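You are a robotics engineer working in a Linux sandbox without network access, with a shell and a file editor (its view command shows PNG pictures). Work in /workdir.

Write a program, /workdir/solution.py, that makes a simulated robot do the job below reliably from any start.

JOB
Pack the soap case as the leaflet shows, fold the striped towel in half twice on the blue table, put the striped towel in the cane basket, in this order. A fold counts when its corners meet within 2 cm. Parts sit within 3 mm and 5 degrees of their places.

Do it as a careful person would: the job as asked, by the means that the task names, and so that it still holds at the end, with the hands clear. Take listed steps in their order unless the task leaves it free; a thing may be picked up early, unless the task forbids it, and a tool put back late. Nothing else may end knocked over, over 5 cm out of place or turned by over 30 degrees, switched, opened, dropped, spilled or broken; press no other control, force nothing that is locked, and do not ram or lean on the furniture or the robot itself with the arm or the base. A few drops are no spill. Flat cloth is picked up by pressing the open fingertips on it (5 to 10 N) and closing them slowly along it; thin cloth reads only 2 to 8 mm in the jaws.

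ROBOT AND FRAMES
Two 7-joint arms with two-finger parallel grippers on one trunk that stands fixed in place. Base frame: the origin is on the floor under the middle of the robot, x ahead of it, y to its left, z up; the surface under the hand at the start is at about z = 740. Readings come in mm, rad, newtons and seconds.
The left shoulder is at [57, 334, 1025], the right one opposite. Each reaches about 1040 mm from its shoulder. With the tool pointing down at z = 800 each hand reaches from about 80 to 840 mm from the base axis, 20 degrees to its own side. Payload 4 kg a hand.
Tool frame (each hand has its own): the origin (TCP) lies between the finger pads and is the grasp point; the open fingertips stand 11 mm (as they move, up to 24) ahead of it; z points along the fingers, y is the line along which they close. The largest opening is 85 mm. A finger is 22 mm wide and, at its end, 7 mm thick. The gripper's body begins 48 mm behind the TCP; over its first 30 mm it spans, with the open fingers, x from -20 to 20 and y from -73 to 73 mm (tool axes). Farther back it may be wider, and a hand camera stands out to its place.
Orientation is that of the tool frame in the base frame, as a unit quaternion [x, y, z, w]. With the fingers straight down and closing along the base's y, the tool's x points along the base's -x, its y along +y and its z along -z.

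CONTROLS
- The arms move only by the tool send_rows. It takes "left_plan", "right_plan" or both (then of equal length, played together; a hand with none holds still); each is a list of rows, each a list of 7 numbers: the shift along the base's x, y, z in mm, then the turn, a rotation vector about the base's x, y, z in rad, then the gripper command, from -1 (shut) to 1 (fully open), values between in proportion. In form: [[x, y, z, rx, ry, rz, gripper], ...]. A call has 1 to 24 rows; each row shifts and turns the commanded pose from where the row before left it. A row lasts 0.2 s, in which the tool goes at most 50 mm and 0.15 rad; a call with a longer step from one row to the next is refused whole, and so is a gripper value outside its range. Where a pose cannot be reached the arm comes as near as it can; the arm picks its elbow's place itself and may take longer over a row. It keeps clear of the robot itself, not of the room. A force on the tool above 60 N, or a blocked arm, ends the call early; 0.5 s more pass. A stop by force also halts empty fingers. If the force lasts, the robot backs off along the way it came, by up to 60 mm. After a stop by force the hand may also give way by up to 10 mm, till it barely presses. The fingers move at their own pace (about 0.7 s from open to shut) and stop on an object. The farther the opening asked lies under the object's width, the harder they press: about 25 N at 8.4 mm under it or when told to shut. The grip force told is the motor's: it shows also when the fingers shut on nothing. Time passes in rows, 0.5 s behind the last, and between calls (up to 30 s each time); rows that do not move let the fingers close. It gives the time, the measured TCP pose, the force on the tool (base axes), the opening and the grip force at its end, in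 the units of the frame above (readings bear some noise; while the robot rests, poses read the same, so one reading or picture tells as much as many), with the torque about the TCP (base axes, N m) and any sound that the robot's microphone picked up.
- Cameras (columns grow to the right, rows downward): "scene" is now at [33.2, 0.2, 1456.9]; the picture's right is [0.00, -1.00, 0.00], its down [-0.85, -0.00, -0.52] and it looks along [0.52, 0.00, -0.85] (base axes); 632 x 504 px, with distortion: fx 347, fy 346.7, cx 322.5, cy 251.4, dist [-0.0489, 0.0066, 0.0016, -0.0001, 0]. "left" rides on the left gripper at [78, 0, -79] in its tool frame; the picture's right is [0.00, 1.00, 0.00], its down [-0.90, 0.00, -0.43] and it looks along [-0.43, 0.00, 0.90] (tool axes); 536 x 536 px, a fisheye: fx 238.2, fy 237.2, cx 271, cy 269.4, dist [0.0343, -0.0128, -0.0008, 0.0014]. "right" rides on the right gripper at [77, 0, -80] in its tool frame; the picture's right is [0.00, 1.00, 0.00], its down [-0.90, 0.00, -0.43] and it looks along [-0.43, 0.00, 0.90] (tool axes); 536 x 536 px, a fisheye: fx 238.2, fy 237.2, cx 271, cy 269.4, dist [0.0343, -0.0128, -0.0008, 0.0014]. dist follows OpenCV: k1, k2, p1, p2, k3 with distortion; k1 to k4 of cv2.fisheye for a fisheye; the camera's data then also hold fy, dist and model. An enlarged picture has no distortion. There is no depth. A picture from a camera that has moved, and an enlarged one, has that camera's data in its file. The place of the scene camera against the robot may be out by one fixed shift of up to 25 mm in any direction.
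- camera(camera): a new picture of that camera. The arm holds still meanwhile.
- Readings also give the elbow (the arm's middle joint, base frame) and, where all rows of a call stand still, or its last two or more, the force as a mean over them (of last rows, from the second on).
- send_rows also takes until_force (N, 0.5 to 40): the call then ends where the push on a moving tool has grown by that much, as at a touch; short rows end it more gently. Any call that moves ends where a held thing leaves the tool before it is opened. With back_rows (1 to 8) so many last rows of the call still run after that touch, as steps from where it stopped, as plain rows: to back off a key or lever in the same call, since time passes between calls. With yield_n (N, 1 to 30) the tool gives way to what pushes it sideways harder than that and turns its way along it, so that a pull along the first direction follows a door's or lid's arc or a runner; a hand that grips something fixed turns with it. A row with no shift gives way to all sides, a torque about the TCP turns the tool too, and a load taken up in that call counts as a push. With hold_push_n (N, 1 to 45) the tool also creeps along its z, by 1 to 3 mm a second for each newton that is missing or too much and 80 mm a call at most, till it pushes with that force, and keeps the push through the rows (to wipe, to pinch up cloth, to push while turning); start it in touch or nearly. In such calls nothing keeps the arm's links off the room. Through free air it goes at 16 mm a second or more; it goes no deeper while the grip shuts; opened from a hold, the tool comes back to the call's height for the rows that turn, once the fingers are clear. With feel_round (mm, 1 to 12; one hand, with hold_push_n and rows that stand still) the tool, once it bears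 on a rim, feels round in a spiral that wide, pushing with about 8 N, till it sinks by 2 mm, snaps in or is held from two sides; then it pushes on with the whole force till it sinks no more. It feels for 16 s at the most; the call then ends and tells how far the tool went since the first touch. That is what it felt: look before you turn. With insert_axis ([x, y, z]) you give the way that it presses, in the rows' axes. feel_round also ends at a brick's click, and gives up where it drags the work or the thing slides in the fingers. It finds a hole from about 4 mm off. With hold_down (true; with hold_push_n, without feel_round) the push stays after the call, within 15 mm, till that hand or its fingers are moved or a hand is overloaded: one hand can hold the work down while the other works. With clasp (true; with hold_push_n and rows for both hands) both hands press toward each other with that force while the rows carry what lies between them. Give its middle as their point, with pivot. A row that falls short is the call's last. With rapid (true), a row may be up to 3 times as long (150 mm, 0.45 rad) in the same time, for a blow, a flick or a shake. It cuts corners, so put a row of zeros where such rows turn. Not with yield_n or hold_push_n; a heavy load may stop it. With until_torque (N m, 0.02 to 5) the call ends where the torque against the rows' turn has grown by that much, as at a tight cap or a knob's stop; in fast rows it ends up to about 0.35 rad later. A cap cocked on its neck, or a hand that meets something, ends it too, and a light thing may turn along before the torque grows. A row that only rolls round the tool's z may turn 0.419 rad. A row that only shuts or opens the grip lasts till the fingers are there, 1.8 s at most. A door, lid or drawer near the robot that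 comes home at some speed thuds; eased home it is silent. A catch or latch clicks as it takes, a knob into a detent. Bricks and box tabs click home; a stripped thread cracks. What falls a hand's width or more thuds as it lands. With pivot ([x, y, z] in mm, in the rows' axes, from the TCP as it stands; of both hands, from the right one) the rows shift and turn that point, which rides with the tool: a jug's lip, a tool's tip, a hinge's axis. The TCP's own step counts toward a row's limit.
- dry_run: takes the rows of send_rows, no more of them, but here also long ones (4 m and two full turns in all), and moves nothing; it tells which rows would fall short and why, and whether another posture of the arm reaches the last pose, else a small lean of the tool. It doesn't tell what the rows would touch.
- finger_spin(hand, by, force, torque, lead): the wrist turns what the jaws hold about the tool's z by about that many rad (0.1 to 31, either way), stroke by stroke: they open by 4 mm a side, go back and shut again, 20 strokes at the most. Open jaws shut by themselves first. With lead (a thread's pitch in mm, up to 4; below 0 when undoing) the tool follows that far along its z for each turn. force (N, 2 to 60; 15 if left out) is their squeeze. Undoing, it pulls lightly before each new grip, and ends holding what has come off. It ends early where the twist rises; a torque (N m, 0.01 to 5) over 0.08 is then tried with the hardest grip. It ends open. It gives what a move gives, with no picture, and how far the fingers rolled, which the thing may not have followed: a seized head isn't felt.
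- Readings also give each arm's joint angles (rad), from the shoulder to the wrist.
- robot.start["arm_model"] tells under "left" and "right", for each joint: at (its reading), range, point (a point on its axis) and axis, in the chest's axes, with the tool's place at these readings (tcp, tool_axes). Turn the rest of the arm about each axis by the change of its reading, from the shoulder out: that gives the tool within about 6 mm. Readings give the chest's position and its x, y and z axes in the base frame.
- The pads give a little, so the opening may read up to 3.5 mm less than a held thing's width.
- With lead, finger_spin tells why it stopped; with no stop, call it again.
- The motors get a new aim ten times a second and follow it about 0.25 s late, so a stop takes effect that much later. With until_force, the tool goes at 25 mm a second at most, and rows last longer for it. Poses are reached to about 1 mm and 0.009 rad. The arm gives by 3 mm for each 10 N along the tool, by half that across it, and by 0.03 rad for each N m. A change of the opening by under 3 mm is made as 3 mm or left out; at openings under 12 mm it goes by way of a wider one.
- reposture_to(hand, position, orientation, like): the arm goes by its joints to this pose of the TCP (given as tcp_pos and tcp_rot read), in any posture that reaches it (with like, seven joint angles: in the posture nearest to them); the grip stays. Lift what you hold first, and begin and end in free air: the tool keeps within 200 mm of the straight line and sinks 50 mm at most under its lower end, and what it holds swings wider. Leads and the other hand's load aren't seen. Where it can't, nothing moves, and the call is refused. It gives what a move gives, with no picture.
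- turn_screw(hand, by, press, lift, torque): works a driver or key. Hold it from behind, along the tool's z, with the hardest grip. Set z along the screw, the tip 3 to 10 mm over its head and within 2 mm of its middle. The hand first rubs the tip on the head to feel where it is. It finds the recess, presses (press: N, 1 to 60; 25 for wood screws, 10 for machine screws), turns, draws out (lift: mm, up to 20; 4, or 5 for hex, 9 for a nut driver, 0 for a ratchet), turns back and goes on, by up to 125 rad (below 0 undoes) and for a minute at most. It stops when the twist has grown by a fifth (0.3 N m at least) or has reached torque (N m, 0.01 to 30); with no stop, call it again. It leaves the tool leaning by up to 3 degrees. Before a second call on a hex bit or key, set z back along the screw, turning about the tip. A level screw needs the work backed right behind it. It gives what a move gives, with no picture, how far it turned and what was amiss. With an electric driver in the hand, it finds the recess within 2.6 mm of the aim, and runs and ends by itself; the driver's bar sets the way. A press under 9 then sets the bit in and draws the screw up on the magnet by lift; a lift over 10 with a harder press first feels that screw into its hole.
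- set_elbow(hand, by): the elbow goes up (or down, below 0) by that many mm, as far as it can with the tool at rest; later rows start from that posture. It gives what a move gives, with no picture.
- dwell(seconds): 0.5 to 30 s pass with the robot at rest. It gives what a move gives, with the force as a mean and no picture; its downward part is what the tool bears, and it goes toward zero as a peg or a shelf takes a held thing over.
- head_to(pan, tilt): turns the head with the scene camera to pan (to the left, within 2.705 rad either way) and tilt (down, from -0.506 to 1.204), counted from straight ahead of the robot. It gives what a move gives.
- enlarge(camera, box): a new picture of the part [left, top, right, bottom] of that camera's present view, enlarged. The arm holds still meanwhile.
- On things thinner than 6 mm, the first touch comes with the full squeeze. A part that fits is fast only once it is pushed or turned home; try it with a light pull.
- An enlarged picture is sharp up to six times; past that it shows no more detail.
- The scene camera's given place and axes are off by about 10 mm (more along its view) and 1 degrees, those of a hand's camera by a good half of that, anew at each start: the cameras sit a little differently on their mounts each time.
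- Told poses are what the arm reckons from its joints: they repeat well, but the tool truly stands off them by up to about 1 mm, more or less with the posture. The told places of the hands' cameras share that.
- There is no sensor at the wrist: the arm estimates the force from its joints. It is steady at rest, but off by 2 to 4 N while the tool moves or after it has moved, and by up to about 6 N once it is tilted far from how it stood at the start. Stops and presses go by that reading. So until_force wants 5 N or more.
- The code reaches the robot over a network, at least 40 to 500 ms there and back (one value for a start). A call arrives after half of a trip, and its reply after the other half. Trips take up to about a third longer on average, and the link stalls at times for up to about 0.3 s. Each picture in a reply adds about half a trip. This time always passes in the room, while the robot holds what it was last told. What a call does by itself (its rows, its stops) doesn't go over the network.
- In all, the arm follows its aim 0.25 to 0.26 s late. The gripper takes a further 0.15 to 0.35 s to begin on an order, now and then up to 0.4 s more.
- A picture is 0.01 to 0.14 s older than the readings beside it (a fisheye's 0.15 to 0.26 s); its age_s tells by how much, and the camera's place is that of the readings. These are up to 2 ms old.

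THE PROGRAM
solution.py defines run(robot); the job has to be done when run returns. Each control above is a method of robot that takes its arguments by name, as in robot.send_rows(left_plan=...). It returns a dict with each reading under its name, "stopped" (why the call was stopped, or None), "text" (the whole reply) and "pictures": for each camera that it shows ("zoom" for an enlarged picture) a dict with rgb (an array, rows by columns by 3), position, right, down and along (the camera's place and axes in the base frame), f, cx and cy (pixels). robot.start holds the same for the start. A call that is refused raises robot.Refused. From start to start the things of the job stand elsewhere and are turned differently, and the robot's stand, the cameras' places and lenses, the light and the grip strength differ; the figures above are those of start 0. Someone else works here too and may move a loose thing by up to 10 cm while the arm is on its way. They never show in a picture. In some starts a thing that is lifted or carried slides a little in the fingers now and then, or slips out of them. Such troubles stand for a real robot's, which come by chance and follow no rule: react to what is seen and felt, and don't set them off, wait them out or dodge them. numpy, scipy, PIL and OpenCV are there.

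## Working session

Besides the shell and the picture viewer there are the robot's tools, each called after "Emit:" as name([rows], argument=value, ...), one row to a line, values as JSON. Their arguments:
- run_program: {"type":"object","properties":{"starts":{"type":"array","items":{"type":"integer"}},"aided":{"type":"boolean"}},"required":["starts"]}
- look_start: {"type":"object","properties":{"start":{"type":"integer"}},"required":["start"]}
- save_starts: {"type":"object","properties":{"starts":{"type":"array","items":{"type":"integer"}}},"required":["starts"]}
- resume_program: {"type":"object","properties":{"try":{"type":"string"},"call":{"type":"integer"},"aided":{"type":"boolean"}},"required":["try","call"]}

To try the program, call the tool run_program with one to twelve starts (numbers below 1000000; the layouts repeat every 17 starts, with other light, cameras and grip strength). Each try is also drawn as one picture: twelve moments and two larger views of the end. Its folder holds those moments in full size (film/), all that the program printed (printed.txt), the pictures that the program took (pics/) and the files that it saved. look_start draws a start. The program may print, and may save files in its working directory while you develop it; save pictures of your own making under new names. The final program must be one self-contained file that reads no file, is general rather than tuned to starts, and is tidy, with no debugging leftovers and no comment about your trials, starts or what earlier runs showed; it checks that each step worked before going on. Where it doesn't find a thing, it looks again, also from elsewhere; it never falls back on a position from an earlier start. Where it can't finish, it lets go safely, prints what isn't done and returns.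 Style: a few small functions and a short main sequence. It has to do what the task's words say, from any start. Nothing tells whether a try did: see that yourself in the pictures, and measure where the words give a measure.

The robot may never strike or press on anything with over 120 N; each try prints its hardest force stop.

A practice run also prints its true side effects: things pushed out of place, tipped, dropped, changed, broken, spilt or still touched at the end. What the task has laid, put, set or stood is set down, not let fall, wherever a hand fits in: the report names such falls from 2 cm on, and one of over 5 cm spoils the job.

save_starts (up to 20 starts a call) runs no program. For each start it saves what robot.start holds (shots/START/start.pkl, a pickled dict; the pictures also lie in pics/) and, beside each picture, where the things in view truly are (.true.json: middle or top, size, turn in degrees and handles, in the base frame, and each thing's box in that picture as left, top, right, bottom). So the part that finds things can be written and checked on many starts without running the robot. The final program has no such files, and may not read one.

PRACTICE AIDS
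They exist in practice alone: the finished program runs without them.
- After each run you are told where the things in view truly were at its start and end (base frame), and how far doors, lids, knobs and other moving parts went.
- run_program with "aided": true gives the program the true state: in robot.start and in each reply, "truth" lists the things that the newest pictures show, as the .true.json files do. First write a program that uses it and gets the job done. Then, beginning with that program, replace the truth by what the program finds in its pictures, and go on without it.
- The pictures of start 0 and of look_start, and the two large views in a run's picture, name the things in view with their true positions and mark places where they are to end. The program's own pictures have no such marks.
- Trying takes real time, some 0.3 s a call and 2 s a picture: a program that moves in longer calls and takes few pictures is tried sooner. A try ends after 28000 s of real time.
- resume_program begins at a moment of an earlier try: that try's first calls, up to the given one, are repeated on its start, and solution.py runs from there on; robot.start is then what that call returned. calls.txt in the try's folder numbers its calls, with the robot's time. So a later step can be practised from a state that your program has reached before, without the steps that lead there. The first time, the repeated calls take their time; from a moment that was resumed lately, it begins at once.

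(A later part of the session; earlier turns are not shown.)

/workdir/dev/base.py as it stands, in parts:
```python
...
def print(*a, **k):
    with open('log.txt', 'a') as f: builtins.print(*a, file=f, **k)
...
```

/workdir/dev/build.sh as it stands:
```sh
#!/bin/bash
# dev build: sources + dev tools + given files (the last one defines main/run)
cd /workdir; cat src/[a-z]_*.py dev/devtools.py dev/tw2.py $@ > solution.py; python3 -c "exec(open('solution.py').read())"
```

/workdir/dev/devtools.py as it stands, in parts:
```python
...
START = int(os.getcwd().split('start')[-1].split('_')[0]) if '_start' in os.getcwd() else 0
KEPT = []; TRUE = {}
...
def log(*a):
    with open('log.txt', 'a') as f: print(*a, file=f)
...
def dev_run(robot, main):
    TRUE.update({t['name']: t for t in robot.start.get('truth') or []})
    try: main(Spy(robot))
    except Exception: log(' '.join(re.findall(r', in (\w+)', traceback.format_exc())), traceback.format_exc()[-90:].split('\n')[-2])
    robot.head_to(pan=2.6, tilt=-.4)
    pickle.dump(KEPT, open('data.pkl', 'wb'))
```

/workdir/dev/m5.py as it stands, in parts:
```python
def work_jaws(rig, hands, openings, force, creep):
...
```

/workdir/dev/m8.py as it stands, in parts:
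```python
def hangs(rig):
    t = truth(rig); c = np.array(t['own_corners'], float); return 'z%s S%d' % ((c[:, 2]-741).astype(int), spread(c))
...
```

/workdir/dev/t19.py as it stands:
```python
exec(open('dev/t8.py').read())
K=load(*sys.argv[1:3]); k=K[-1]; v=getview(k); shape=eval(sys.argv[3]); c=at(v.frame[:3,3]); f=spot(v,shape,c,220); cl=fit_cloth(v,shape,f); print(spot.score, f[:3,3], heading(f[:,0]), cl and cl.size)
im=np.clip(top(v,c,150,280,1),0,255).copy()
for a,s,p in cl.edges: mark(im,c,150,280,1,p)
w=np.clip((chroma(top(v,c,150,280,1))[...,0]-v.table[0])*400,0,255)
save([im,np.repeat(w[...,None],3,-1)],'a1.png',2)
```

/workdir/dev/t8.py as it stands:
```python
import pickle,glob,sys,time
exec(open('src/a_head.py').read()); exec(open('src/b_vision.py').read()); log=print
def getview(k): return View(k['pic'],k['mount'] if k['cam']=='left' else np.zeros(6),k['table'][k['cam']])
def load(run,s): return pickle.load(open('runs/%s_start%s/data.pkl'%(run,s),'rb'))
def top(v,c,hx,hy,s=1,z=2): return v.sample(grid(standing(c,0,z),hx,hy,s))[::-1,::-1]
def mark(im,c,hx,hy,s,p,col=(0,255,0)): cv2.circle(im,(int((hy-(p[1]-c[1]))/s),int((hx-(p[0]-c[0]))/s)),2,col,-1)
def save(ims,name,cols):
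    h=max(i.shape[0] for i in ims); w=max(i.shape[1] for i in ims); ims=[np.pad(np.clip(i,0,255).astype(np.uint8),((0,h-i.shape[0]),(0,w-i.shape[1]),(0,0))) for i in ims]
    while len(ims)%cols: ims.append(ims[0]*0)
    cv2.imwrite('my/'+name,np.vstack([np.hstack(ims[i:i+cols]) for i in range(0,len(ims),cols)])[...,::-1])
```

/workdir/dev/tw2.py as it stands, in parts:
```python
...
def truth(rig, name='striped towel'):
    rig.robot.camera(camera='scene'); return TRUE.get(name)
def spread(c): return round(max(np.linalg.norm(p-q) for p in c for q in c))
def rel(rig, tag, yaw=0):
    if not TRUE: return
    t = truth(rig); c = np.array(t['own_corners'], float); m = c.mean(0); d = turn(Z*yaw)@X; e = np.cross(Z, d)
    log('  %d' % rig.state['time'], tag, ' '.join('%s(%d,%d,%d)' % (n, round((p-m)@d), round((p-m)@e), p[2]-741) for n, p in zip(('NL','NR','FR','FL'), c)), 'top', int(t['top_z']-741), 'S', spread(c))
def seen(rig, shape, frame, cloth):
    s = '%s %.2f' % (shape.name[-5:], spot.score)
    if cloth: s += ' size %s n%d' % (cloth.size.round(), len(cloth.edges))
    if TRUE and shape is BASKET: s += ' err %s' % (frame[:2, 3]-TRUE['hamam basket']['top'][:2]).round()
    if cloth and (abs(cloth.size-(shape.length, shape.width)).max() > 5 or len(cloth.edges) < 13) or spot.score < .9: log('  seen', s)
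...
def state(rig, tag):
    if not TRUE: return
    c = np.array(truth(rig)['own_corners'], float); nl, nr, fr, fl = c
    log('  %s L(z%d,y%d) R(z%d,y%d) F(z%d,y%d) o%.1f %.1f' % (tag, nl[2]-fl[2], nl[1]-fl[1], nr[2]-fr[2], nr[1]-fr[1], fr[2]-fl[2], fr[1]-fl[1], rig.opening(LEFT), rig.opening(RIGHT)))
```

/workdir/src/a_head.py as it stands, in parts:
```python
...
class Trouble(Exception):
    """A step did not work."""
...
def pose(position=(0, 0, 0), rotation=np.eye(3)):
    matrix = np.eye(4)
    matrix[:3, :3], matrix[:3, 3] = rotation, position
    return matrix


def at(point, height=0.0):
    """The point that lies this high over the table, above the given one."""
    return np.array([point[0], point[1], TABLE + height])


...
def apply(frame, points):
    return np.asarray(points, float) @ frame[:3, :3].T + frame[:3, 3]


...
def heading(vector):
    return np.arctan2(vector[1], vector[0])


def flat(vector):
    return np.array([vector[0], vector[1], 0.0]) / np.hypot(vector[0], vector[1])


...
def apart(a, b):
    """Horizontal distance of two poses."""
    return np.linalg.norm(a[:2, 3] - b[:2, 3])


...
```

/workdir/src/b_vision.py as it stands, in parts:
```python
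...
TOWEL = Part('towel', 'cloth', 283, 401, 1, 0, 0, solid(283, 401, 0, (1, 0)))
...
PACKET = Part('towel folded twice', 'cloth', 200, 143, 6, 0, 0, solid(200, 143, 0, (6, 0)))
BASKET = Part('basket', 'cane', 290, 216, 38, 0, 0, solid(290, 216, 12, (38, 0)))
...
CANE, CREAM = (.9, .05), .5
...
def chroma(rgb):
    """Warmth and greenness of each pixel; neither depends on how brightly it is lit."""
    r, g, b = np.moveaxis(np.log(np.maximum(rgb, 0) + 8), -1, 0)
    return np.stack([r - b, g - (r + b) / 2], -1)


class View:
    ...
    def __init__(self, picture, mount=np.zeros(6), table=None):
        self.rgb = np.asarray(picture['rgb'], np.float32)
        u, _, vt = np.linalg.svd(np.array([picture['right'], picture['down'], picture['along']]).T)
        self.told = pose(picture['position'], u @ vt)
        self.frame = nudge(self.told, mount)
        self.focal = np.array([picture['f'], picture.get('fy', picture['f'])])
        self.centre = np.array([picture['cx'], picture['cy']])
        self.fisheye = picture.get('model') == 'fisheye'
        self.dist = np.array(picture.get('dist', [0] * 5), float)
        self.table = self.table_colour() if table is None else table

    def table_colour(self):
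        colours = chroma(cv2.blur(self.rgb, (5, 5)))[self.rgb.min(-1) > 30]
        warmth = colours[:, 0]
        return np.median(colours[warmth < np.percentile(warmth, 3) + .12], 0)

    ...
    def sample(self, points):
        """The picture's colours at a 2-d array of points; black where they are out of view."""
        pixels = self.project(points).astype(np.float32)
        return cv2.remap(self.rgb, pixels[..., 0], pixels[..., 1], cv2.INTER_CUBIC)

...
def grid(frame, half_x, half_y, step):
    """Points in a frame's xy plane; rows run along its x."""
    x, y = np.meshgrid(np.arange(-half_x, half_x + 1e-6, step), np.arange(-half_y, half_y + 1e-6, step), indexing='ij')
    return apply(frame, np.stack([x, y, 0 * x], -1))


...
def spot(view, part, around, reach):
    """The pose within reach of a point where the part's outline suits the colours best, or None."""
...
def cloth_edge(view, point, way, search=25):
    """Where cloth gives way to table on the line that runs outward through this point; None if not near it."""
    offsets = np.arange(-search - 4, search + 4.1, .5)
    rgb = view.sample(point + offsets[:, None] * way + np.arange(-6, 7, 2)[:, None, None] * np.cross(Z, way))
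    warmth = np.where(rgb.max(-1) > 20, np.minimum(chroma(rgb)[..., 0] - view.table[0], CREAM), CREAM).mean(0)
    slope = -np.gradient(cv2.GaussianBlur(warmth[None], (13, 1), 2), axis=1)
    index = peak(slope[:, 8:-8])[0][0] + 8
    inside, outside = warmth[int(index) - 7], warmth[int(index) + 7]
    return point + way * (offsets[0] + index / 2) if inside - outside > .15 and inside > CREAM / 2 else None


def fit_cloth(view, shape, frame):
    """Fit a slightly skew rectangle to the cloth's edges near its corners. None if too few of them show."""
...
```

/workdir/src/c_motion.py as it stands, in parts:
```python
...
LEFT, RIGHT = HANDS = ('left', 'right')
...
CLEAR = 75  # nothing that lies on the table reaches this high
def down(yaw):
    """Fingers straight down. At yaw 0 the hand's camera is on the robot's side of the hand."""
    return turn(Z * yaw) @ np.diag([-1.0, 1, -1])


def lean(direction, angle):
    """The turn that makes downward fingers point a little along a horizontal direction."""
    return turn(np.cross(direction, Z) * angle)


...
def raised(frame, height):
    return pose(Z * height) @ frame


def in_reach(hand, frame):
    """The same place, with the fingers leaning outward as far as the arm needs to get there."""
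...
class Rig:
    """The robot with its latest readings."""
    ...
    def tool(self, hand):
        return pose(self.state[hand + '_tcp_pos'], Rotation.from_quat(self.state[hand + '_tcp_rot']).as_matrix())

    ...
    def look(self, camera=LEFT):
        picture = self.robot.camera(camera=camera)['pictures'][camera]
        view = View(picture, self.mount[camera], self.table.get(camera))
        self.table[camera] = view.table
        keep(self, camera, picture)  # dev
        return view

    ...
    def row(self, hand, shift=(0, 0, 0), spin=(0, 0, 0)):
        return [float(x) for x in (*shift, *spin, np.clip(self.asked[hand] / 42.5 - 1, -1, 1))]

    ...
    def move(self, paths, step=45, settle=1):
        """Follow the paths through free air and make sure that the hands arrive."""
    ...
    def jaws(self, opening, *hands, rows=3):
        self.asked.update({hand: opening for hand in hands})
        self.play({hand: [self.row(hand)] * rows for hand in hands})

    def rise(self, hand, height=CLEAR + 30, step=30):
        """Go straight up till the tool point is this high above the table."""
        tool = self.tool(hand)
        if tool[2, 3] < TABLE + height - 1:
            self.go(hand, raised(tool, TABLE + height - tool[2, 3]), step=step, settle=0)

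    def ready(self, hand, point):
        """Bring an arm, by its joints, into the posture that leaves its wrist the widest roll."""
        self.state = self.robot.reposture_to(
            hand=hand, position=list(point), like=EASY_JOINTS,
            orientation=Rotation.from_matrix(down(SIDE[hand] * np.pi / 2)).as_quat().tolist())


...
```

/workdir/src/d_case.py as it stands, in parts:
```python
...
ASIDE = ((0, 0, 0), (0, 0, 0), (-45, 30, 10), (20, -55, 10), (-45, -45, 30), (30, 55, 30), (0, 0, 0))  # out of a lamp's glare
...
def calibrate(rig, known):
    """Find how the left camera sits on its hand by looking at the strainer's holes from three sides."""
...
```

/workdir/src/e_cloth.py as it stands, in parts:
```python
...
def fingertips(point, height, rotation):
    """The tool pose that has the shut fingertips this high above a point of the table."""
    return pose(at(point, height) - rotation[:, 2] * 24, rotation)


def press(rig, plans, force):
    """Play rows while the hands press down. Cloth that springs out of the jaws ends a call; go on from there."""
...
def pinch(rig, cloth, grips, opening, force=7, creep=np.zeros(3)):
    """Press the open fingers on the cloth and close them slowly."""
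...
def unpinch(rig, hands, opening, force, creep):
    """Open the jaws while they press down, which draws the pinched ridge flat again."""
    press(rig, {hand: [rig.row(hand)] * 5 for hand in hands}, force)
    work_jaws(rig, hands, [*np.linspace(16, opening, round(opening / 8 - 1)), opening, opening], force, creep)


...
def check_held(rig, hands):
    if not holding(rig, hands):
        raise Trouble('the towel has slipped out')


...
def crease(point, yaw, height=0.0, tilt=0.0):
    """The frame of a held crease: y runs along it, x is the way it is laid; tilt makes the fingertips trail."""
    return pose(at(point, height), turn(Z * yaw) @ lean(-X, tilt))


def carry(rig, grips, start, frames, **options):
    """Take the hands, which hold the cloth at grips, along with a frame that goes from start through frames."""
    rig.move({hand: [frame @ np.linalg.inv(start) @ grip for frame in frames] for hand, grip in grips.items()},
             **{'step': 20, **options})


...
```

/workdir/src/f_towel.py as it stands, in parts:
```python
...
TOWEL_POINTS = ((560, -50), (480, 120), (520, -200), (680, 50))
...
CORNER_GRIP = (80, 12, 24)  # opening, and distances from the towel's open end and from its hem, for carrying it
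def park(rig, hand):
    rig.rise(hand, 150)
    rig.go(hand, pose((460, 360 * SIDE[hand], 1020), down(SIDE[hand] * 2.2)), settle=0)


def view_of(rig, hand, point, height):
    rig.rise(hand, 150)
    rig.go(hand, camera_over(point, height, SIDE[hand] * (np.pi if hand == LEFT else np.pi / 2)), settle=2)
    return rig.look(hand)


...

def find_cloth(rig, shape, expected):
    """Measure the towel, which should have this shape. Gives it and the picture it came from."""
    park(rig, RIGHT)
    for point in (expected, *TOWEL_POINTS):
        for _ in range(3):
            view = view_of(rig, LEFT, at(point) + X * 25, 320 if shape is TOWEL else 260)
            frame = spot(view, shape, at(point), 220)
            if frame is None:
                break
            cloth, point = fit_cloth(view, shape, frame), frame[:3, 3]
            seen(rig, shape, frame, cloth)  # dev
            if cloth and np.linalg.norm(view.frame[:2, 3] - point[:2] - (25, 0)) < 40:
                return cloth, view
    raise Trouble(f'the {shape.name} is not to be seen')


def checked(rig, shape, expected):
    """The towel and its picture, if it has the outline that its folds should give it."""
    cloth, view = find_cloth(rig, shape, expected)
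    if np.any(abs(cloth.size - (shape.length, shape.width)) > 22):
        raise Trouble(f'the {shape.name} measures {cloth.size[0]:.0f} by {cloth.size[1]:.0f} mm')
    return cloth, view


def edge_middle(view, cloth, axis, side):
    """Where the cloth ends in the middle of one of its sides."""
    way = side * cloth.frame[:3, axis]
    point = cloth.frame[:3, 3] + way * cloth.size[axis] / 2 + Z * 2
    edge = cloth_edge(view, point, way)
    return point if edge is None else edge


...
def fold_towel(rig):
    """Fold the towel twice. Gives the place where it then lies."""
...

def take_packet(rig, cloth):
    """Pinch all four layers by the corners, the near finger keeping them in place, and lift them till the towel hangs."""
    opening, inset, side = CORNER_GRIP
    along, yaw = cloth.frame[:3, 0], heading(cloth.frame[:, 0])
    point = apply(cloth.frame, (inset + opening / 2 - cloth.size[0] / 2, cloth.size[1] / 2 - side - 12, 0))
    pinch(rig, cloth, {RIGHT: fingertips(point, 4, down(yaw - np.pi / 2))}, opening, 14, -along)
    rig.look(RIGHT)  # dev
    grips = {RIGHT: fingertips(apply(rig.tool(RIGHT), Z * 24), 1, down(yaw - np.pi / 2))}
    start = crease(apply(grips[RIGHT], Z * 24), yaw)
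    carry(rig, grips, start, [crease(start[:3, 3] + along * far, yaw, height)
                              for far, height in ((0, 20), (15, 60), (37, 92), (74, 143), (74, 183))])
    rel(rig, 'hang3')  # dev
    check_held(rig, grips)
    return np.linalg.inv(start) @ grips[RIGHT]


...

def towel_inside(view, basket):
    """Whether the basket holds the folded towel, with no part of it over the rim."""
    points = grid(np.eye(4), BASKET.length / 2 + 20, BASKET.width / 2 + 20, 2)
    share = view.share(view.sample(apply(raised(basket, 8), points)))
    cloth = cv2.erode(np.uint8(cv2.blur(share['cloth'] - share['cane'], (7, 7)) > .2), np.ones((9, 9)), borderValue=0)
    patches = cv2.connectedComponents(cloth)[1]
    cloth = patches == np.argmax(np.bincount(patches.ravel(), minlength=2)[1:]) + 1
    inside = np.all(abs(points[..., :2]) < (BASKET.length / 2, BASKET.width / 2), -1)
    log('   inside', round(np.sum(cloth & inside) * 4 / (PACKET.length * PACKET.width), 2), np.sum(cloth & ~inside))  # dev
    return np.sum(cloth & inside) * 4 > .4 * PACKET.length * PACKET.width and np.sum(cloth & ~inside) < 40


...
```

View /workdir/my/a1.png

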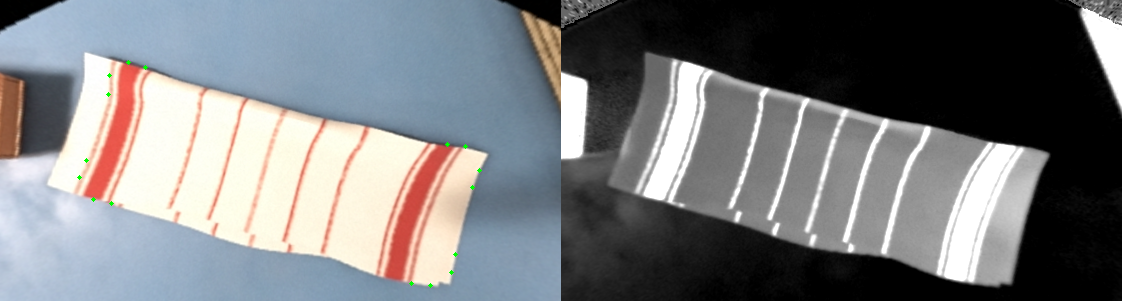

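```bash
cd /workdir; python3 - <<'E'
p='src/b_vision.py'; s=open(p).read()
s=s.replace("    warmth = np.where(rgb.max(-1) > 20, np.minimum(chroma(rgb)[..., 0] - view.table[0], CREAM), CREAM).mean(0)\n",
"    has_colour = (rgb.max(-1) > 20) & (rgb[..., 0] < view.white)\n    warmth = np.where(has_colour, np.minimum(chroma(rgb)[..., 0] - view.table[0], CREAM), CREAM).mean(0)\n")
s=s.replace("        self.table = self.table_colour() if","        self.white = max(190, .96 * np.percentile(self.rgb[..., 0], 99.5))\n        self.table = self.table_colour() if")
open(p,'w').write(s)
p='src/f_towel.py'; s=open(p).read()
old=s[s.index("def find_cloth"):s.index("def edge_middle")]
new='''def find_cloth(rig, shape, expected):
    """Measure the towel and make sure that it has this shape. Gives it and the picture it came from."""
    park(rig, RIGHT)
    problem = 'is not to be seen'
    for point in (expected, *TOWEL_POINTS):
        for aside in ASIDE[:5]:
            view = view_of(rig, LEFT, at(point) + X * 25 + aside, 320 if shape is TOWEL else 260)
            frame = spot(view, shape, at(point), 220)
            if frame is None:
                break
            cloth, moved, point = fit_cloth(view, shape, frame), apart(frame, pose(at(point))), frame[:3, 3]
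            seen(rig, shape, frame, cloth)  # dev
            if cloth and np.any(abs(cloth.size - (shape.length, shape.width)) > 22):
                problem = f'measures {cloth.size[0]:.0f} by {cloth.size[1]:.0f} mm'
            elif cloth and moved < 40:
                return cloth, view
    raise Trouble(f'the {shape.name} {problem}')


'''
s=s.replace(old,new).replace("checked(rig","find_cloth(rig")
old=s[s.index("def take_packet"):s.index("def towel_inside")]
new='''def left_behind(view, cloth):
    """Whether a layer still lies where the lifted corners were."""
    half = cloth.size / 2
    patch = grid(cloth.frame @ pose((14 - half[0], half[1] - 8, 1)), 10, 14, 2)
    share = view.share(view.sample(patch))
    log('   behind %.2f %.2f' % (share['cloth'].mean(), share['table'].mean()))  # dev
    return share['cloth'].mean() > .3


def take_packet(rig, cloth):
    """Pinch all four layers by the corners, the near finger keeping them in place, and lift them till the towel hangs."""
    opening, inset, side = CORNER_GRIP
    along, yaw = cloth.frame[:3, 0], heading(cloth.frame[:, 0])
    point = apply(cloth.frame, (inset + opening / 2 - cloth.size[0] / 2, cloth.size[1] / 2 - side - 12, 0))
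    pinch(rig, cloth, {RIGHT: fingertips(point, 4, down(yaw - np.pi / 2))}, opening, 16, -along)
    start = crease(apply(rig.tool(RIGHT), Z * 24), yaw)
    grips = {RIGHT: fingertips(start[:3, 3], 3, down(yaw - np.pi / 2))}
    steps = [crease(start[:3, 3] + along * far, yaw, height)
             for far, height in ((0, 8), (0, 20), (15, 60), (37, 92), (74, 143), (74, 183))]
    carry(rig, grips, start, steps[:3], step=10, settle=2)
    if left_behind(rig.look(RIGHT), cloth):
        carry(rig, grips, start, steps[1::-1], step=10)
        unpinch(rig, [RIGHT], opening, 10, -along)
        raise Trouble('a layer of the towel stayed on the table')
    carry(rig, grips, start, steps[3:])
    rel(rig, 'hang3')  # dev
    check_held(rig, grips)
    return np.linalg.inv(start) @ grips[RIGHT]


def draw_flat(rig, corners, along):
    """Let go of the ridge pinched up by the corners, and draw the rest of the towel away from it till it lies flat."""
    def tips(height):
        point = corners + along * 60 - np.cross(Z, along) * 22
        return in_reach(RIGHT, fingertips(point, height, down(heading(along) - np.pi / 2)))

    rig.jaws(50, RIGHT, rows=5)
    rig.rise(RIGHT, 90)
    rig.asked[RIGHT] = 25
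    rig.move({RIGHT: [tips(66), tips(20)]}, step=30)
    press(rig, {RIGHT: [rig.row(RIGHT)] * 8 + [rig.row(RIGHT, along * 8)] * 8 + [rig.row(RIGHT)]}, 7)
    rig.rise(RIGHT)


def lay_in_basket(rig, held, basket):
    """Lower the hanging towel into the basket's far end and lay it toward the near one, its corners pointing outward."""
    def over(x, y, height):
        return in_reach(RIGHT, crease(apply(basket, (x, y, 0)), heading(basket[:, 0]), height) @ held)

    for _ in range(3):
        rig.move({RIGHT: [over(70, 15, 205)]}, step=25, settle=3)
        seen_at = spot(rig.look(RIGHT), BASKET, basket[:3, 3], 130)
        spot.score < .9 and log('   basket again', round(spot.score, 2), None if seen_at is None else (seen_at - basket)[:2, 3].round())  # dev
        if seen_at is None or apart(seen_at, basket) < 20:
            break
        basket = seen_at
    check_held(rig, [RIGHT])
    rig.move({RIGHT: [over(*step) for step in ((70, 15, 138), (50, 17, 113), (20, 22, 88), (-85, 42, 33))]}, step=20)
    rig.move({RIGHT: [over(-62, 42, 12)]}, step=10)
    draw_flat(rig, apply(basket, (-62, 42, 0)), basket[:3, 0])
    rel(rig, 'END', heading(basket[:, 0]))  # dev
    return basket[:3, 3]


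'''
s=s.replace(old,new); open(p,'w').write(s)
E
python3 dev/t19.py 058 4255 STRIP
cat > dev/m9.py <<'E'
def tq(rig, along):
    t = rig.tool(RIGHT); return '%.2f' % (np.array(rig.state['right_torque']) @ np.cross(Z, along))
def cycle(rig, cloth, opening, inset, F, bias):
    side = 24; along, yaw = cloth.frame[:3, 0], heading(cloth.frame[:, 0])
    point = apply(cloth.frame, (inset + opening / 2 - cloth.size[0] / 2, cloth.size[1] / 2 - side - 12, 0))
    g = fingertips(point, 4, lean(-along, bias) @ down(yaw - np.pi / 2)); rig.asked[RIGHT] = opening
    rig.move({RIGHT: [raised(g, CLEAR)]}, settle=2); rig.move({RIGHT: [raised(g, 10)]}); Q = [tq(rig, along)]
    press(rig, {RIGHT: [rig.row(RIGHT)] * 8}, F); Q.append(tq(rig, along)); tilt = -rig.tool(RIGHT)[:3, 2] @ along
    work_jaws(rig, [RIGHT], [*np.linspace(opening, 15, round(opening / 6 - 1.5))[1:], 0, 0, 0, 0], F, -along); O = [rig.opening(RIGHT)]; gf = rig.state['right_grip_force']
    rig.look(RIGHT); KEPT[-1]['tag'] = 'closed'
    start = crease(apply(rig.tool(RIGHT), Z * 24), yaw); grips = {RIGHT: fingertips(start[:3, 3], 3, down(yaw - np.pi / 2))}
    steps = [crease(start[:3, 3] + along * far, yaw, height) for far, height in ((0, 8), (0, 20), (15, 60))]
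    carry(rig, grips, start, steps, step=10, settle=2); O.append(rig.opening(RIGHT))
    v = rig.look(RIGHT); KEPT[-1]['tag'] = 'lifted'; KEPT[-1]['cloth'] = cloth.frame, cloth.size; lost = left_behind(v, cloth)
    z = (np.array(truth(rig)['own_corners'])[:, 2] - 741).astype(int)
    if z.min() < 25:
        carry(rig, grips, start, steps[1::-1], step=10); unpinch(rig, [RIGHT], opening, 10, -along); rig.rise(RIGHT)
    else:
        carry(rig, grips, start, [crease(start[:3, 3] - along * 15, yaw, 28), crease(start[:3, 3] + along * 5, yaw, 6)], step=10); draw_flat(rig, start[:3, 3], along)
    c = np.array(truth(rig)['own_corners'], float)
    log('CYC', opening, inset, F, bias, 'tq', *Q, 'tilt %.3f' % tilt, 'o', *O, 'gf', gf, 'LOST' if z.min() < 25 else 'ok', int(lost), 'S', spread(c), ((c - c.mean(0)) @ along).round().astype(int))
    return spread(c)
def main(robot):
    rig = Rig(robot); V = START//17 % 12
    rig.ready(RIGHT, (420, -380, 1040)); rig.ready(LEFT, (520, 340, 1040))
    calibrate(rig, {}); place = fold_towel(rig)
    for prm in variant(V):
        cloth, view = find_cloth(rig, PACKET, place); place = cloth.frame[:3, 3]; park(rig, LEFT)
        if cycle(rig, cloth, *prm) > 24: break
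def run(robot): dev_run(robot, main)
E
cat > dev/v.py <<'E'
P = [(80,12,16,0),(80,12,16,.015),(80,12,16,-.015),(84,10,14,0),(80,12,11,0),(68,12,17,0)]
def variant(V): return [P[(V+k) % 6] for k in range(6)]
E
dev/build.sh dev/m9.py dev/v.py; python3 -c "print([4284+V*17+l for V,l in enumerate((5,1,2,3,8,10,12,13,14,15,16,11))])"
```

```text
1.046481 [ 491.89855226 -145.18936577  740.        ] -0.2094395102393198 [141.06290285 406.18413423]
[4289, 4302, 4320, 4338, 4360, 4379, 4398, 4416, 4434, 4452, 4470, 4482]
```

Emit:
run_program(starts=[4289,4302,4320,4338,4360,4379,4398,4416,4434,4452,4470,4482], aided=true)

```text
start 4289: the program ran to its end; ended at 198 s after 100 calls; force stops 0; side effects: none; picture: runs/059_start4289/film.png
truly, at the start (base frame, mm): copper soap case middle [550.0, 194.0, 756.0], turned 87.0 degrees; soap strainer middle [416.0, 240.0, 761.0], turned -97.0 degrees; laurel soap middle [443.0, 425.0, 757.0], turned -107.0 degrees; rose soap middle [628.0, 339.0, 757.0], turned -164.0 degrees; pumice stone middle [716.0, 350.0, 757.0], turned -43.0 degrees; henna pot middle [512.0, 373.0, 757.0], turned 172.0 degrees; copper case lid middle [685.0, 169.0, 769.0], turned -70.0 degrees; striped towel middle [536.0, -146.0, 741.0], its own corners [[374.0, 48.0, 741.0], [412.0, -351.0, 741.0], [689.0, -335.0, 741.0], [650.0, 63.0, 741.0]], 100% lying open; blue table top [700.0, -120.0, 740.0], turned -90.0 degrees; hamam basket top [624.0, -521.0, 745.0], turned -67.0 degrees
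truly, at the end (base frame, mm): copper soap case middle [550.0, 194.0, 756.0], turned 87.0 degrees; soap strainer middle [421.0, 304.0, 761.0], turned -97.0 degrees; laurel soap middle [443.0, 425.0, 757.0], turned -107.0 degrees; rose soap middle [628.0, 339.0, 757.0], turned -164.0 degrees; henna pot middle [512.0, 373.0, 757.0], turned 172.0 degrees; copper case lid middle [685.0, 169.0, 769.0], turned -70.0 degrees; striped towel middle [532.0, -61.0, 747.0], its own corners [[421.0, -44.0, 742.0], [433.0, -23.0, 745.0], [433.0, -17.0, 742.0], [441.0, -36.0, 743.0]], 26% lying open; blue table top [700.0, -120.0, 740.0], turned -90.0 degrees; leaflet middle [906.0, 72.0, 873.0], turned -97.0 degrees

start 4302: the program ran to its end; ended at 182 s after 89 calls; force stops 0; side effects: none; picture: runs/059_start4302/film.png
truly, at the start (base frame, mm): copper soap case middle [564.0, 272.0, 756.0], turned -94.0 degrees; soap strainer middle [435.0, 306.0, 761.0], turned -103.0 degrees; laurel soap middle [773.0, 286.0, 757.0], turned 14.0 degrees; rose soap middle [566.0, 430.0, 757.0], turned -101.0 degrees; pumice stone middle [734.0, 439.0, 757.0], turned 49.0 degrees; henna pot middle [675.0, 502.0, 757.0], turned -1.0 degrees; copper case lid middle [678.0, 273.0, 769.0], turned -85.0 degrees; striped towel middle [596.0, -67.0, 741.0], its own corners [[427.0, 121.0, 741.0], [480.0, -277.0, 741.0], [756.0, -250.0, 741.0], [703.0, 147.0, 741.0]], 100% lying open; blue table top [700.0, -20.0, 740.0], turned -90.0 degrees; hamam basket top [542.0, -418.0, 745.0], turned -85.0 degrees; cane basket middle [542.0, -418.0, 760.0], turned -85.0 degrees
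truly, at the end (base frame, mm): copper soap case middle [564.0, 272.0, 756.0], turned -94.0 degrees; soap strainer middle [435.0, 306.0, 761.0], turned -103.0 degrees; rose soap middle [566.0, 430.0, 757.0], turned -101.0 degrees; copper case lid middle [678.0, 273.0, 769.0], turned -85.0 degrees; striped towel middle [505.0, -53.0, 747.0], its own corners [[424.0, -6.0, 741.0], [404.0, -23.0, 763.0], [409.0, -22.0, 744.0], [426.0, -20.0, 741.0]], 26% lying open; blue table top [700.0, -20.0, 740.0], turned -90.0 degrees; hamam basket top [542.0, -418.0, 745.0], turned -85.0 degrees; cane basket middle [542.0, -418.0, 760.0], turned -85.0 degrees

start 4320: the program ran to its end; ended at 200 s after 94 calls; force stops 0; side effects: none; picture: runs/059_start4320/film.png
truly, at the start (base frame, mm): copper soap case middle [592.0, 217.0, 756.0], turned -88.0 degrees; soap strainer middle [460.0, 210.0, 761.0], turned -83.0 degrees; laurel soap middle [662.0, 382.0, 757.0], turned -109.0 degrees; rose soap middle [531.0, 424.0, 757.0], turned -54.0 degrees; pumice stone middle [444.0, 364.0, 757.0], turned 18.0 degrees; henna pot middle [701.0, 439.0, 757.0], turned 90.0 degrees; copper case lid middle [752.0, 269.0, 769.0], turned -87.0 degrees; striped towel middle [599.0, -119.0, 741.0], its own corners [[448.0, 84.0, 741.0], [464.0, -317.0, 741.0], [742.0, -316.0, 741.0], [725.0, 84.0, 741.0]], 100% lying open; blue table top [750.0, -70.0, 740.0], turned -90.0 degrees; hamam basket top [655.0, -466.0, 745.0], turned -82.0 degrees
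truly, at the end (base frame, mm): copper soap case middle [592.0, 217.0, 756.0], turned -88.0 degrees; soap strainer middle [460.0, 210.0, 761.0], turned -83.0 degrees; laurel soap middle [662.0, 382.0, 757.0], turned -109.0 degrees; rose soap middle [531.0, 424.0, 757.0], turned -54.0 degrees; pumice stone middle [444.0, 364.0, 757.0], turned 18.0 degrees; copper case lid middle [752.0, 269.0, 769.0], turned -87.0 degrees; striped towel middle [579.0, -19.0, 746.0], its own corners [[498.0, 32.0, 741.0], [476.0, 10.0, 743.0], [478.0, 19.0, 742.0], [479.0, 15.0, 741.0]], 26% lying open; blue table top [750.0, -70.0, 740.0], turned -90.0 degrees; hamam basket top [655.0, -466.0, 745.0], turned -82.0 degrees; leaflet middle [944.0, 235.0, 873.0], turned -97.0 degrees

start 4338: the program ran to its end; ended at 271 s after 137 calls; force stops 0; side effects: none; picture: runs/059_start4338/film.png
truly, at the start (base frame, mm): copper soap case middle [598.0, 331.0, 756.0], turned -93.0 degrees; soap strainer middle [463.0, 303.0, 761.0], turned 115.0 degrees; laurel soap middle [531.0, 466.0, 757.0], turned -72.0 degrees; rose soap middle [514.0, 555.0, 757.0], turned -40.0 degrees; pumice stone middle [610.0, 552.0, 757.0], turned 90.0 degrees; henna pot middle [444.0, 484.0, 757.0], turned 111.0 degrees; copper case lid middle [746.0, 337.0, 769.0], turned -100.0 degrees; striped towel middle [653.0, -6.0, 741.0], its own corners [[502.0, 197.0, 741.0], [518.0, -204.0, 741.0], [796.0, -203.0, 741.0], [779.0, 197.0, 741.0]], 100% lying open; blue table top [750.0, 30.0, 740.0], turned -90.0 degrees; hamam basket top [573.0, -345.0, 745.0], turned -84.0 degrees; cane basket middle [573.0, -345.0, 760.0], turned -84.0 degrees
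truly, at the end (base frame, mm): copper soap case middle [598.0, 331.0, 756.0], turned -93.0 degrees; soap strainer middle [463.0, 303.0, 761.0], turned 115.0 degrees; laurel soap middle [531.0, 466.0, 757.0], turned -72.0 degrees; rose soap middle [514.0, 555.0, 757.0], turned -40.0 degrees; henna pot middle [444.0, 484.0, 757.0], turned 111.0 degrees; copper case lid middle [746.0, 337.0, 769.0], turned -100.0 degrees; striped towel middle [612.0, 4.0, 747.0], its own corners [[530.0, 43.0, 741.0], [503.0, 29.0, 742.0], [504.0, 30.0, 741.0], [514.0, 17.0, 741.0]], 25% lying open; blue table top [750.0, 30.0, 740.0], turned -90.0 degrees; hamam basket top [573.0, -345.0, 745.0], turned -84.0 degrees; cane basket middle [573.0, -345.0, 760.0], turned -84.0 degrees

start 4360: the program ran to its end; ended at 374 s after 172 calls; force stops 0; side effects: none; picture: runs/059_start4360/film.png
truly, at the start (base frame, mm): copper soap case middle [539.0, 154.0, 756.0], turned -87.0 degrees; soap strainer middle [435.0, 165.0, 761.0], turned -97.0 degrees; laurel soap middle [749.0, 412.0, 757.0], turned -21.0 degrees; rose soap middle [605.0, 386.0, 757.0], turned 101.0 degrees; pumice stone middle [540.0, 321.0, 757.0], turned -22.0 degrees; henna pot middle [666.0, 334.0, 757.0], turned 7.0 degrees; copper case lid middle [674.0, 178.0, 769.0], turned -83.0 degrees; striped towel middle [560.0, -150.0, 741.0], its own corners [[393.0, 40.0, 741.0], [441.0, -358.0, 741.0], [718.0, -335.0, 741.0], [669.0, 62.0, 741.0]], 100% lying open; blue table top [700.0, -120.0, 740.0], turned -90.0 degrees; hamam basket top [580.0, -533.0, 745.0], turned -73.0 degrees; leaflet middle [882.0, 112.0, 873.0], turned -97.0 degrees; cane basket middle [580.0, -533.0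, 760.0], turned -73.0 degrees
truly, at the end (base frame, mm): copper soap case middle [539.0, 154.0, 756.0], turned -87.0 degrees; soap strainer middle [435.0, 165.0, 761.0], turned -97.0 degrees; rose soap middle [605.0, 386.0, 757.0], turned 101.0 degrees; pumice stone middle [540.0, 321.0, 757.0], turned -22.0 degrees; henna pot middle [666.0, 334.0, 757.0], turned 7.0 degrees; copper case lid middle [674.0, 178.0, 769.0], turned -83.0 degrees; striped towel middle [549.0, -46.0, 746.0], its own corners [[455.0, 10.0, 741.0], [455.0, 4.0, 748.0], [454.0, 2.0, 744.0], [454.0, -3.0, 743.0]], 26% lying open; blue table top [700.0, -120.0, 740.0], turned -90.0 degrees; hamam basket top [580.0, -533.0, 745.0], turned -73.0 degrees; leaflet middle [882.0, 112.0, 873.0], turned -97.0 degrees

start 4379: the program ran to its end; ended at 351 s after 172 calls; force stops 0; side effects: none; picture: runs/059_start4379/film.png
truly, at the start (base frame, mm): copper soap case middle [564.0, 225.0, 756.0], turned -99.0 degrees; soap strainer middle [462.0, 183.0, 761.0], turned -91.0 degrees; laurel soap middle [552.0, 416.0, 757.0], turned 91.0 degrees; rose soap middle [751.0, 453.0, 757.0], turned -118.0 degrees; pumice stone middle [632.0, 416.0, 757.0], turned -154.0 degrees; henna pot middle [432.0, 358.0, 757.0], turned 63.0 degrees; copper case lid middle [709.0, 248.0, 769.0], turned -86.0 degrees; striped towel middle [600.0, -112.0, 741.0], its own corners [[462.0, 100.0, 741.0], [453.0, -301.0, 741.0], [730.0, -318.0, 741.0], [739.0, 83.0, 741.0]], 100% lying open; blue table top [700.0, -70.0, 740.0], turned -90.0 degrees; hamam basket top [562.0, -476.0, 745.0], turned -104.0 degrees; leaflet middle [913.0, 255.0, 873.0], turned -95.0 degrees
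truly, at the end (base frame, mm): copper soap case middle [564.0, 225.0, 756.0], turned -99.0 degrees; soap strainer middle [462.0, 183.0, 761.0], turned -91.0 degrees; laurel soap middle [552.0, 416.0, 757.0], turned 91.0 degrees; pumice stone middle [632.0, 416.0, 757.0], turned -154.0 degrees; henna pot middle [432.0, 358.0, 757.0], turned 63.0 degrees; copper case lid middle [709.0, 248.0, 769.0], turned -86.0 degrees; striped towel middle [586.0, -33.0, 748.0], its own corners [[498.0, -76.0, 750.0], [503.0, -91.0, 744.0], [502.0, -88.0, 743.0], [504.0, -89.0, 741.0]], 25% lying open; blue table top [700.0, -70.0, 740.0], turned -90.0 degrees; hamam basket top [562.0, -476.0, 745.0], turned -104.0 degrees; leaflet middle [913.0, 255.0, 873.0], turned -95.0 degrees

start 4398: the program ran to its end; ended at 229 s after 144 calls; force stops 0; side effects: none; picture: runs/059_start4398/film.png
truly, at the start (base frame, mm): copper soap case middle [561.0, 268.0, 756.0], turned -88.0 degrees; soap strainer middle [438.0, 326.0, 761.0], turned -87.0 degrees; laurel soap middle [561.0, 397.0, 757.0], turned -87.0 degrees; rose soap middle [515.0, 510.0, 757.0], turned -37.0 degrees; pumice stone middle [653.0, 439.0, 757.0], turned -3.0 degrees; henna pot middle [718.0, 461.0, 757.0], turned -87.0 degrees; copper case lid middle [671.0, 265.0, 769.0], turned -89.0 degrees; striped towel middle [604.0, -62.0, 741.0], its own corners [[438.0, 128.0, 741.0], [485.0, -270.0, 741.0], [761.0, -247.0, 741.0], [714.0, 151.0, 741.0]], 100% lying open; blue table top [700.0, -20.0, 740.0], turned -90.0 degrees; hamam basket top [653.0, -432.0, 745.0], turned -103.0 degrees; cane basket middle [653.0, -432.0, 760.0], turned -103.0 degrees
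truly, at the end (base frame, mm): copper soap case middle [561.0, 268.0, 756.0], turned -88.0 degrees; soap strainer middle [438.0, 326.0, 761.0], turned -87.0 degrees; copper case lid middle [671.0, 265.0, 769.0], turned -89.0 degrees; striped towel middle [519.0, -50.0, 751.0], its own corners [[440.0, 6.0, 741.0], [448.0, 12.0, 747.0], [445.0, 12.0, 744.0], [444.0, 0.0, 743.0]], 22% lying open; blue table top [700.0, -20.0, 740.0], turned -90.0 degrees; hamam basket top [653.0, -432.0, 745.0], turned -103.0 degrees; cane basket middle [653.0, -432.0, 760.0], turned -103.0 degrees

start 4416: the program ran to its end; ended at 171 s after 75 calls; force stops 0; side effects: none; picture: runs/059_start4416/film.png
truly, at the start (base frame, mm): copper soap case middle [553.0, 304.0, 756.0], turned -85.0 degrees; soap strainer middle [430.0, 349.0, 761.0], turned -88.0 degrees; laurel soap middle [607.0, 453.0, 757.0], turned 169.0 degrees; rose soap middle [679.0, 471.0, 757.0], turned -117.0 degrees; pumice stone middle [594.0, 540.0, 757.0], turned -21.0 degrees; henna pot middle [511.0, 464.0, 757.0], turned 57.0 degrees; copper case lid middle [670.0, 315.0, 769.0], turned -90.0 degrees; striped towel middle [594.0, -16.0, 741.0], its own corners [[430.0, 176.0, 741.0], [473.0, -223.0, 741.0], [749.0, -203.0, 741.0], [706.0, 195.0, 741.0]], 100% lying open; blue table top [700.0, 30.0, 740.0], turned -90.0 degrees; hamam basket top [562.0, -390.0, 745.0], turned -71.0 degrees; cane basket middle [562.0, -390.0, 760.0], turned -71.0 degrees
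truly, at the end (base frame, mm): copper soap case middle [553.0, 304.0, 756.0], turned -85.0 degrees; soap strainer middle [430.0, 349.0, 761.0], turned -88.0 degrees; henna pot middle [511.0, 464.0, 757.0], turned 57.0 degrees; copper case lid middle [670.0, 315.0, 769.0], turned -90.0 degrees; striped towel middle [516.0, -6.0, 745.0], its own corners [[416.0, 46.0, 741.0], [411.0, 22.0, 746.0], [408.0, 26.0, 745.0], [409.0, 19.0, 743.0]], 27% lying open; blue table top [700.0, 30.0, 740.0], turned -90.0 degrees; hamam basket top [562.0, -390.0, 745.0], turned -71.0 degrees; leaflet middle [885.0, 197.0, 873.0], turned -82.0 degrees; cane basket middle [562.0, -390.0, 760.0], turned -71.0 degrees

start 4434: the program ran to its end; ended at 285 s after 132 calls; force stops 0; side effects: none; picture: runs/059_start4434/film.png
truly, at the start (base frame, mm): copper soap case middle [592.0, 254.0, 756.0], turned -84.0 degrees; soap strainer middle [454.0, 245.0, 761.0], turned -87.0 degrees; laurel soap middle [557.0, 419.0, 757.0], turned 50.0 degrees; rose soap middle [572.0, 507.0, 757.0], turned -144.0 degrees; pumice stone middle [659.0, 466.0, 757.0], turned 87.0 degrees; henna pot middle [437.0, 390.0, 757.0], turned 78.0 degrees; copper case lid middle [754.0, 284.0, 769.0], turned -83.0 degrees; striped towel middle [599.0, -44.0, 741.0], its own corners [[452.0, 162.0, 741.0], [460.0, -239.0, 741.0], [737.0, -244.0, 741.0], [729.0, 157.0, 741.0]], 100% lying open; blue table top [750.0, -20.0, 740.0], turned -90.0 degrees; hamam basket top [732.0, -415.0, 745.0], turned -101.0 degrees; cane basket middle [732.0, -415.0, 760.0], turned -101.0 degrees
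truly, at the end (base frame, mm): copper soap case middle [592.0, 254.0, 756.0], turned -84.0 degrees; soap strainer middle [454.0, 245.0, 761.0], turned -87.0 degrees; laurel soap middle [557.0, 419.0, 757.0], turned 50.0 degrees; rose soap middle [572.0, 507.0, 757.0], turned -144.0 degrees; pumice stone middle [659.0, 466.0, 757.0], turned 87.0 degrees; henna pot middle [437.0, 390.0, 757.0], turned 78.0 degrees; copper case lid middle [754.0, 284.0, 769.0], turned -83.0 degrees; striped towel middle [604.0, -3.0, 749.0], its own corners [[513.0, 25.0, 743.0], [521.0, 20.0, 745.0], [524.0, 24.0, 745.0], [530.0, -2.0, 743.0]], 22% lying open; blue table top [750.0, -20.0, 740.0], turned -90.0 degrees; hamam basket top [732.0, -415.0, 745.0], turned -101.0 degrees; leaflet middle [945.0, 206.0, 873.0], turned -91.0 degrees

start 4452: the program ran to its end; ended at 268 s after 134 calls; force stops 0; side effects: none; picture: runs/059_start4452/film.png
truly, at the start (base frame, mm): copper soap case middle [604.0, 310.0, 756.0], turned -89.0 degrees; soap strainer middle [493.0, 261.0, 761.0], turned -92.0 degrees; laurel soap middle [717.0, 522.0, 757.0], turned 150.0 degrees; rose soap middle [498.0, 386.0, 757.0], turned -113.0 degrees; pumice stone middle [774.0, 414.0, 757.0], turned 88.0 degrees; henna pot middle [572.0, 513.0, 757.0], turned -79.0 degrees; copper case lid middle [748.0, 261.0, 769.0], turned -89.0 degrees; striped towel middle [652.0, -54.0, 741.0], its own corners [[501.0, 149.0, 741.0], [517.0, -252.0, 741.0], [794.0, -251.0, 741.0], [778.0, 149.0, 741.0]], 100% lying open; blue table top [750.0, -20.0, 740.0], turned -90.0 degrees; hamam basket top [651.0, -405.0, 745.0], turned -101.0 degrees; cane basket middle [651.0,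 -405.0, 760.0], turned -101.0 degrees
truly, at the end (base frame, mm): copper soap case middle [604.0, 310.0, 756.0], turned -89.0 degrees; soap strainer middle [493.0, 261.0, 761.0], turned -92.0 degrees; rose soap middle [498.0, 386.0, 757.0], turned -113.0 degrees; copper case lid middle [748.0, 261.0, 769.0], turned -89.0 degrees; striped towel middle [555.0, -8.0, 748.0], its own corners [[476.0, 44.0, 741.0], [461.0, 32.0, 759.0], [460.0, 35.0, 756.0], [460.0, 30.0, 752.0]], 25% lying open; blue table top [750.0, -20.0, 740.0], turned -90.0 degrees; hamam basket top [651.0, -405.0, 745.0], turned -101.0 degrees; cane basket middle [651.0, -405.0, 760.0], turned -101.0 degrees

start 4470: the program ran to its end; ended at 224 s after 93 calls; force stops 0; side effects: none; picture: runs/059_start4470/film.png
truly, at the start (base frame, mm): copper soap case middle [591.0, 302.0, 756.0], turned -89.0 degrees; soap strainer middle [437.0, 235.0, 761.0], turned 119.0 degrees; laurel soap middle [458.0, 396.0, 757.0], turned 101.0 degrees; rose soap middle [537.0, 437.0, 757.0], turned 122.0 degrees; pumice stone middle [455.0, 482.0, 757.0], turned 86.0 degrees; henna pot middle [618.0, 509.0, 757.0], turned -173.0 degrees; copper case lid middle [708.0, 363.0, 769.0], turned -80.0 degrees; striped towel middle [586.0, -70.0, 741.0], its own corners [[445.0, 139.0, 741.0], [443.0, -262.0, 741.0], [720.0, -274.0, 741.0], [722.0, 127.0, 741.0]], 100% lying open; blue table top [700.0, -20.0, 740.0], turned -90.0 degrees; hamam basket top [576.0, -428.0, 745.0], turned -91.0 degrees
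truly, at the end (base frame, mm): copper soap case middle [591.0, 302.0, 756.0], turned -89.0 degrees; soap strainer middle [437.0, 235.0, 761.0], turned 119.0 degrees; laurel soap middle [458.0, 396.0, 757.0], turned 101.0 degrees; rose soap middle [537.0, 437.0, 757.0], turned 122.0 degrees; pumice stone middle [455.0, 482.0, 757.0], turned 86.0 degrees; copper case lid middle [708.0, 363.0, 769.0], turned -80.0 degrees; striped towel middle [523.0, -61.0, 749.0], its own corners [[478.0, -4.0, 741.0], [441.0, -19.0, 742.0], [443.0, -10.0, 741.0], [446.0, -18.0, 741.0]], 24% lying open; blue table top [700.0, -20.0, 740.0], turned -90.0 degrees; hamam basket top [576.0, -428.0, 745.0], turned -91.0 degrees; cane basket middle [576.0, -428.0, 760.0], turned -91.0 degrees; leaflet middle [920.0, 176.0, 873.0], turned -94.0 degrees

start 4482: the program ran to its end; ended at 178 s after 89 calls; force stops 0; side effects: none; picture: runs/059_start4482/film.png
truly, at the start (base frame, mm): copper soap case middle [589.0, 248.0, 756.0], turned -75.0 degrees; soap strainer middle [430.0, 254.0, 761.0], turned -122.0 degrees; laurel soap middle [397.0, 443.0, 757.0], turned -2.0 degrees; rose soap middle [580.0, 443.0, 757.0], turned -36.0 degrees; pumice stone middle [678.0, 500.0, 757.0], turned -173.0 degrees; henna pot middle [515.0, 385.0, 757.0], turned -86.0 degrees; copper case lid middle [729.0, 295.0, 769.0], turned 95.0 degrees; striped towel middle [579.0, -69.0, 741.0], its own corners [[418.0, 126.0, 741.0], [455.0, -274.0, 741.0], [731.0, -259.0, 741.0], [693.0, 139.0, 741.0]], 100% lying open; blue table top [700.0, -20.0, 740.0], turned -90.0 degrees; hamam basket top [614.0, -440.0, 745.0], turned -117.0 degrees; leaflet middle [918.0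, 185.0, 873.0], turned -89.0 degrees
truly, at the end (base frame, mm): copper soap case middle [589.0, 248.0, 756.0], turned -75.0 degrees; soap strainer middle [430.0, 254.0, 761.0], turned -122.0 degrees; laurel soap middle [397.0, 443.0, 757.0], turned -2.0 degrees; henna pot middle [515.0, 385.0, 757.0], turned -86.0 degrees; copper case lid middle [729.0, 295.0, 769.0], turned 95.0 degrees; striped towel middle [508.0, -65.0, 748.0], its own corners [[443.0, -8.0, 741.0], [418.0, -22.0, 760.0], [418.0, -19.0, 748.0], [436.0, -24.0, 741.0]], 24% lying open; blue table top [700.0, -20.0, 740.0], turned -90.0 degrees; hamam basket top [622.0, -445.0, 745.0], turned -119.0 degrees; leaflet middle [918.0, 185.0, 873.0], turned -89.0 degrees; cane basket middle [622.0, -445.0, 760.0], turned -119.0 degrees
```

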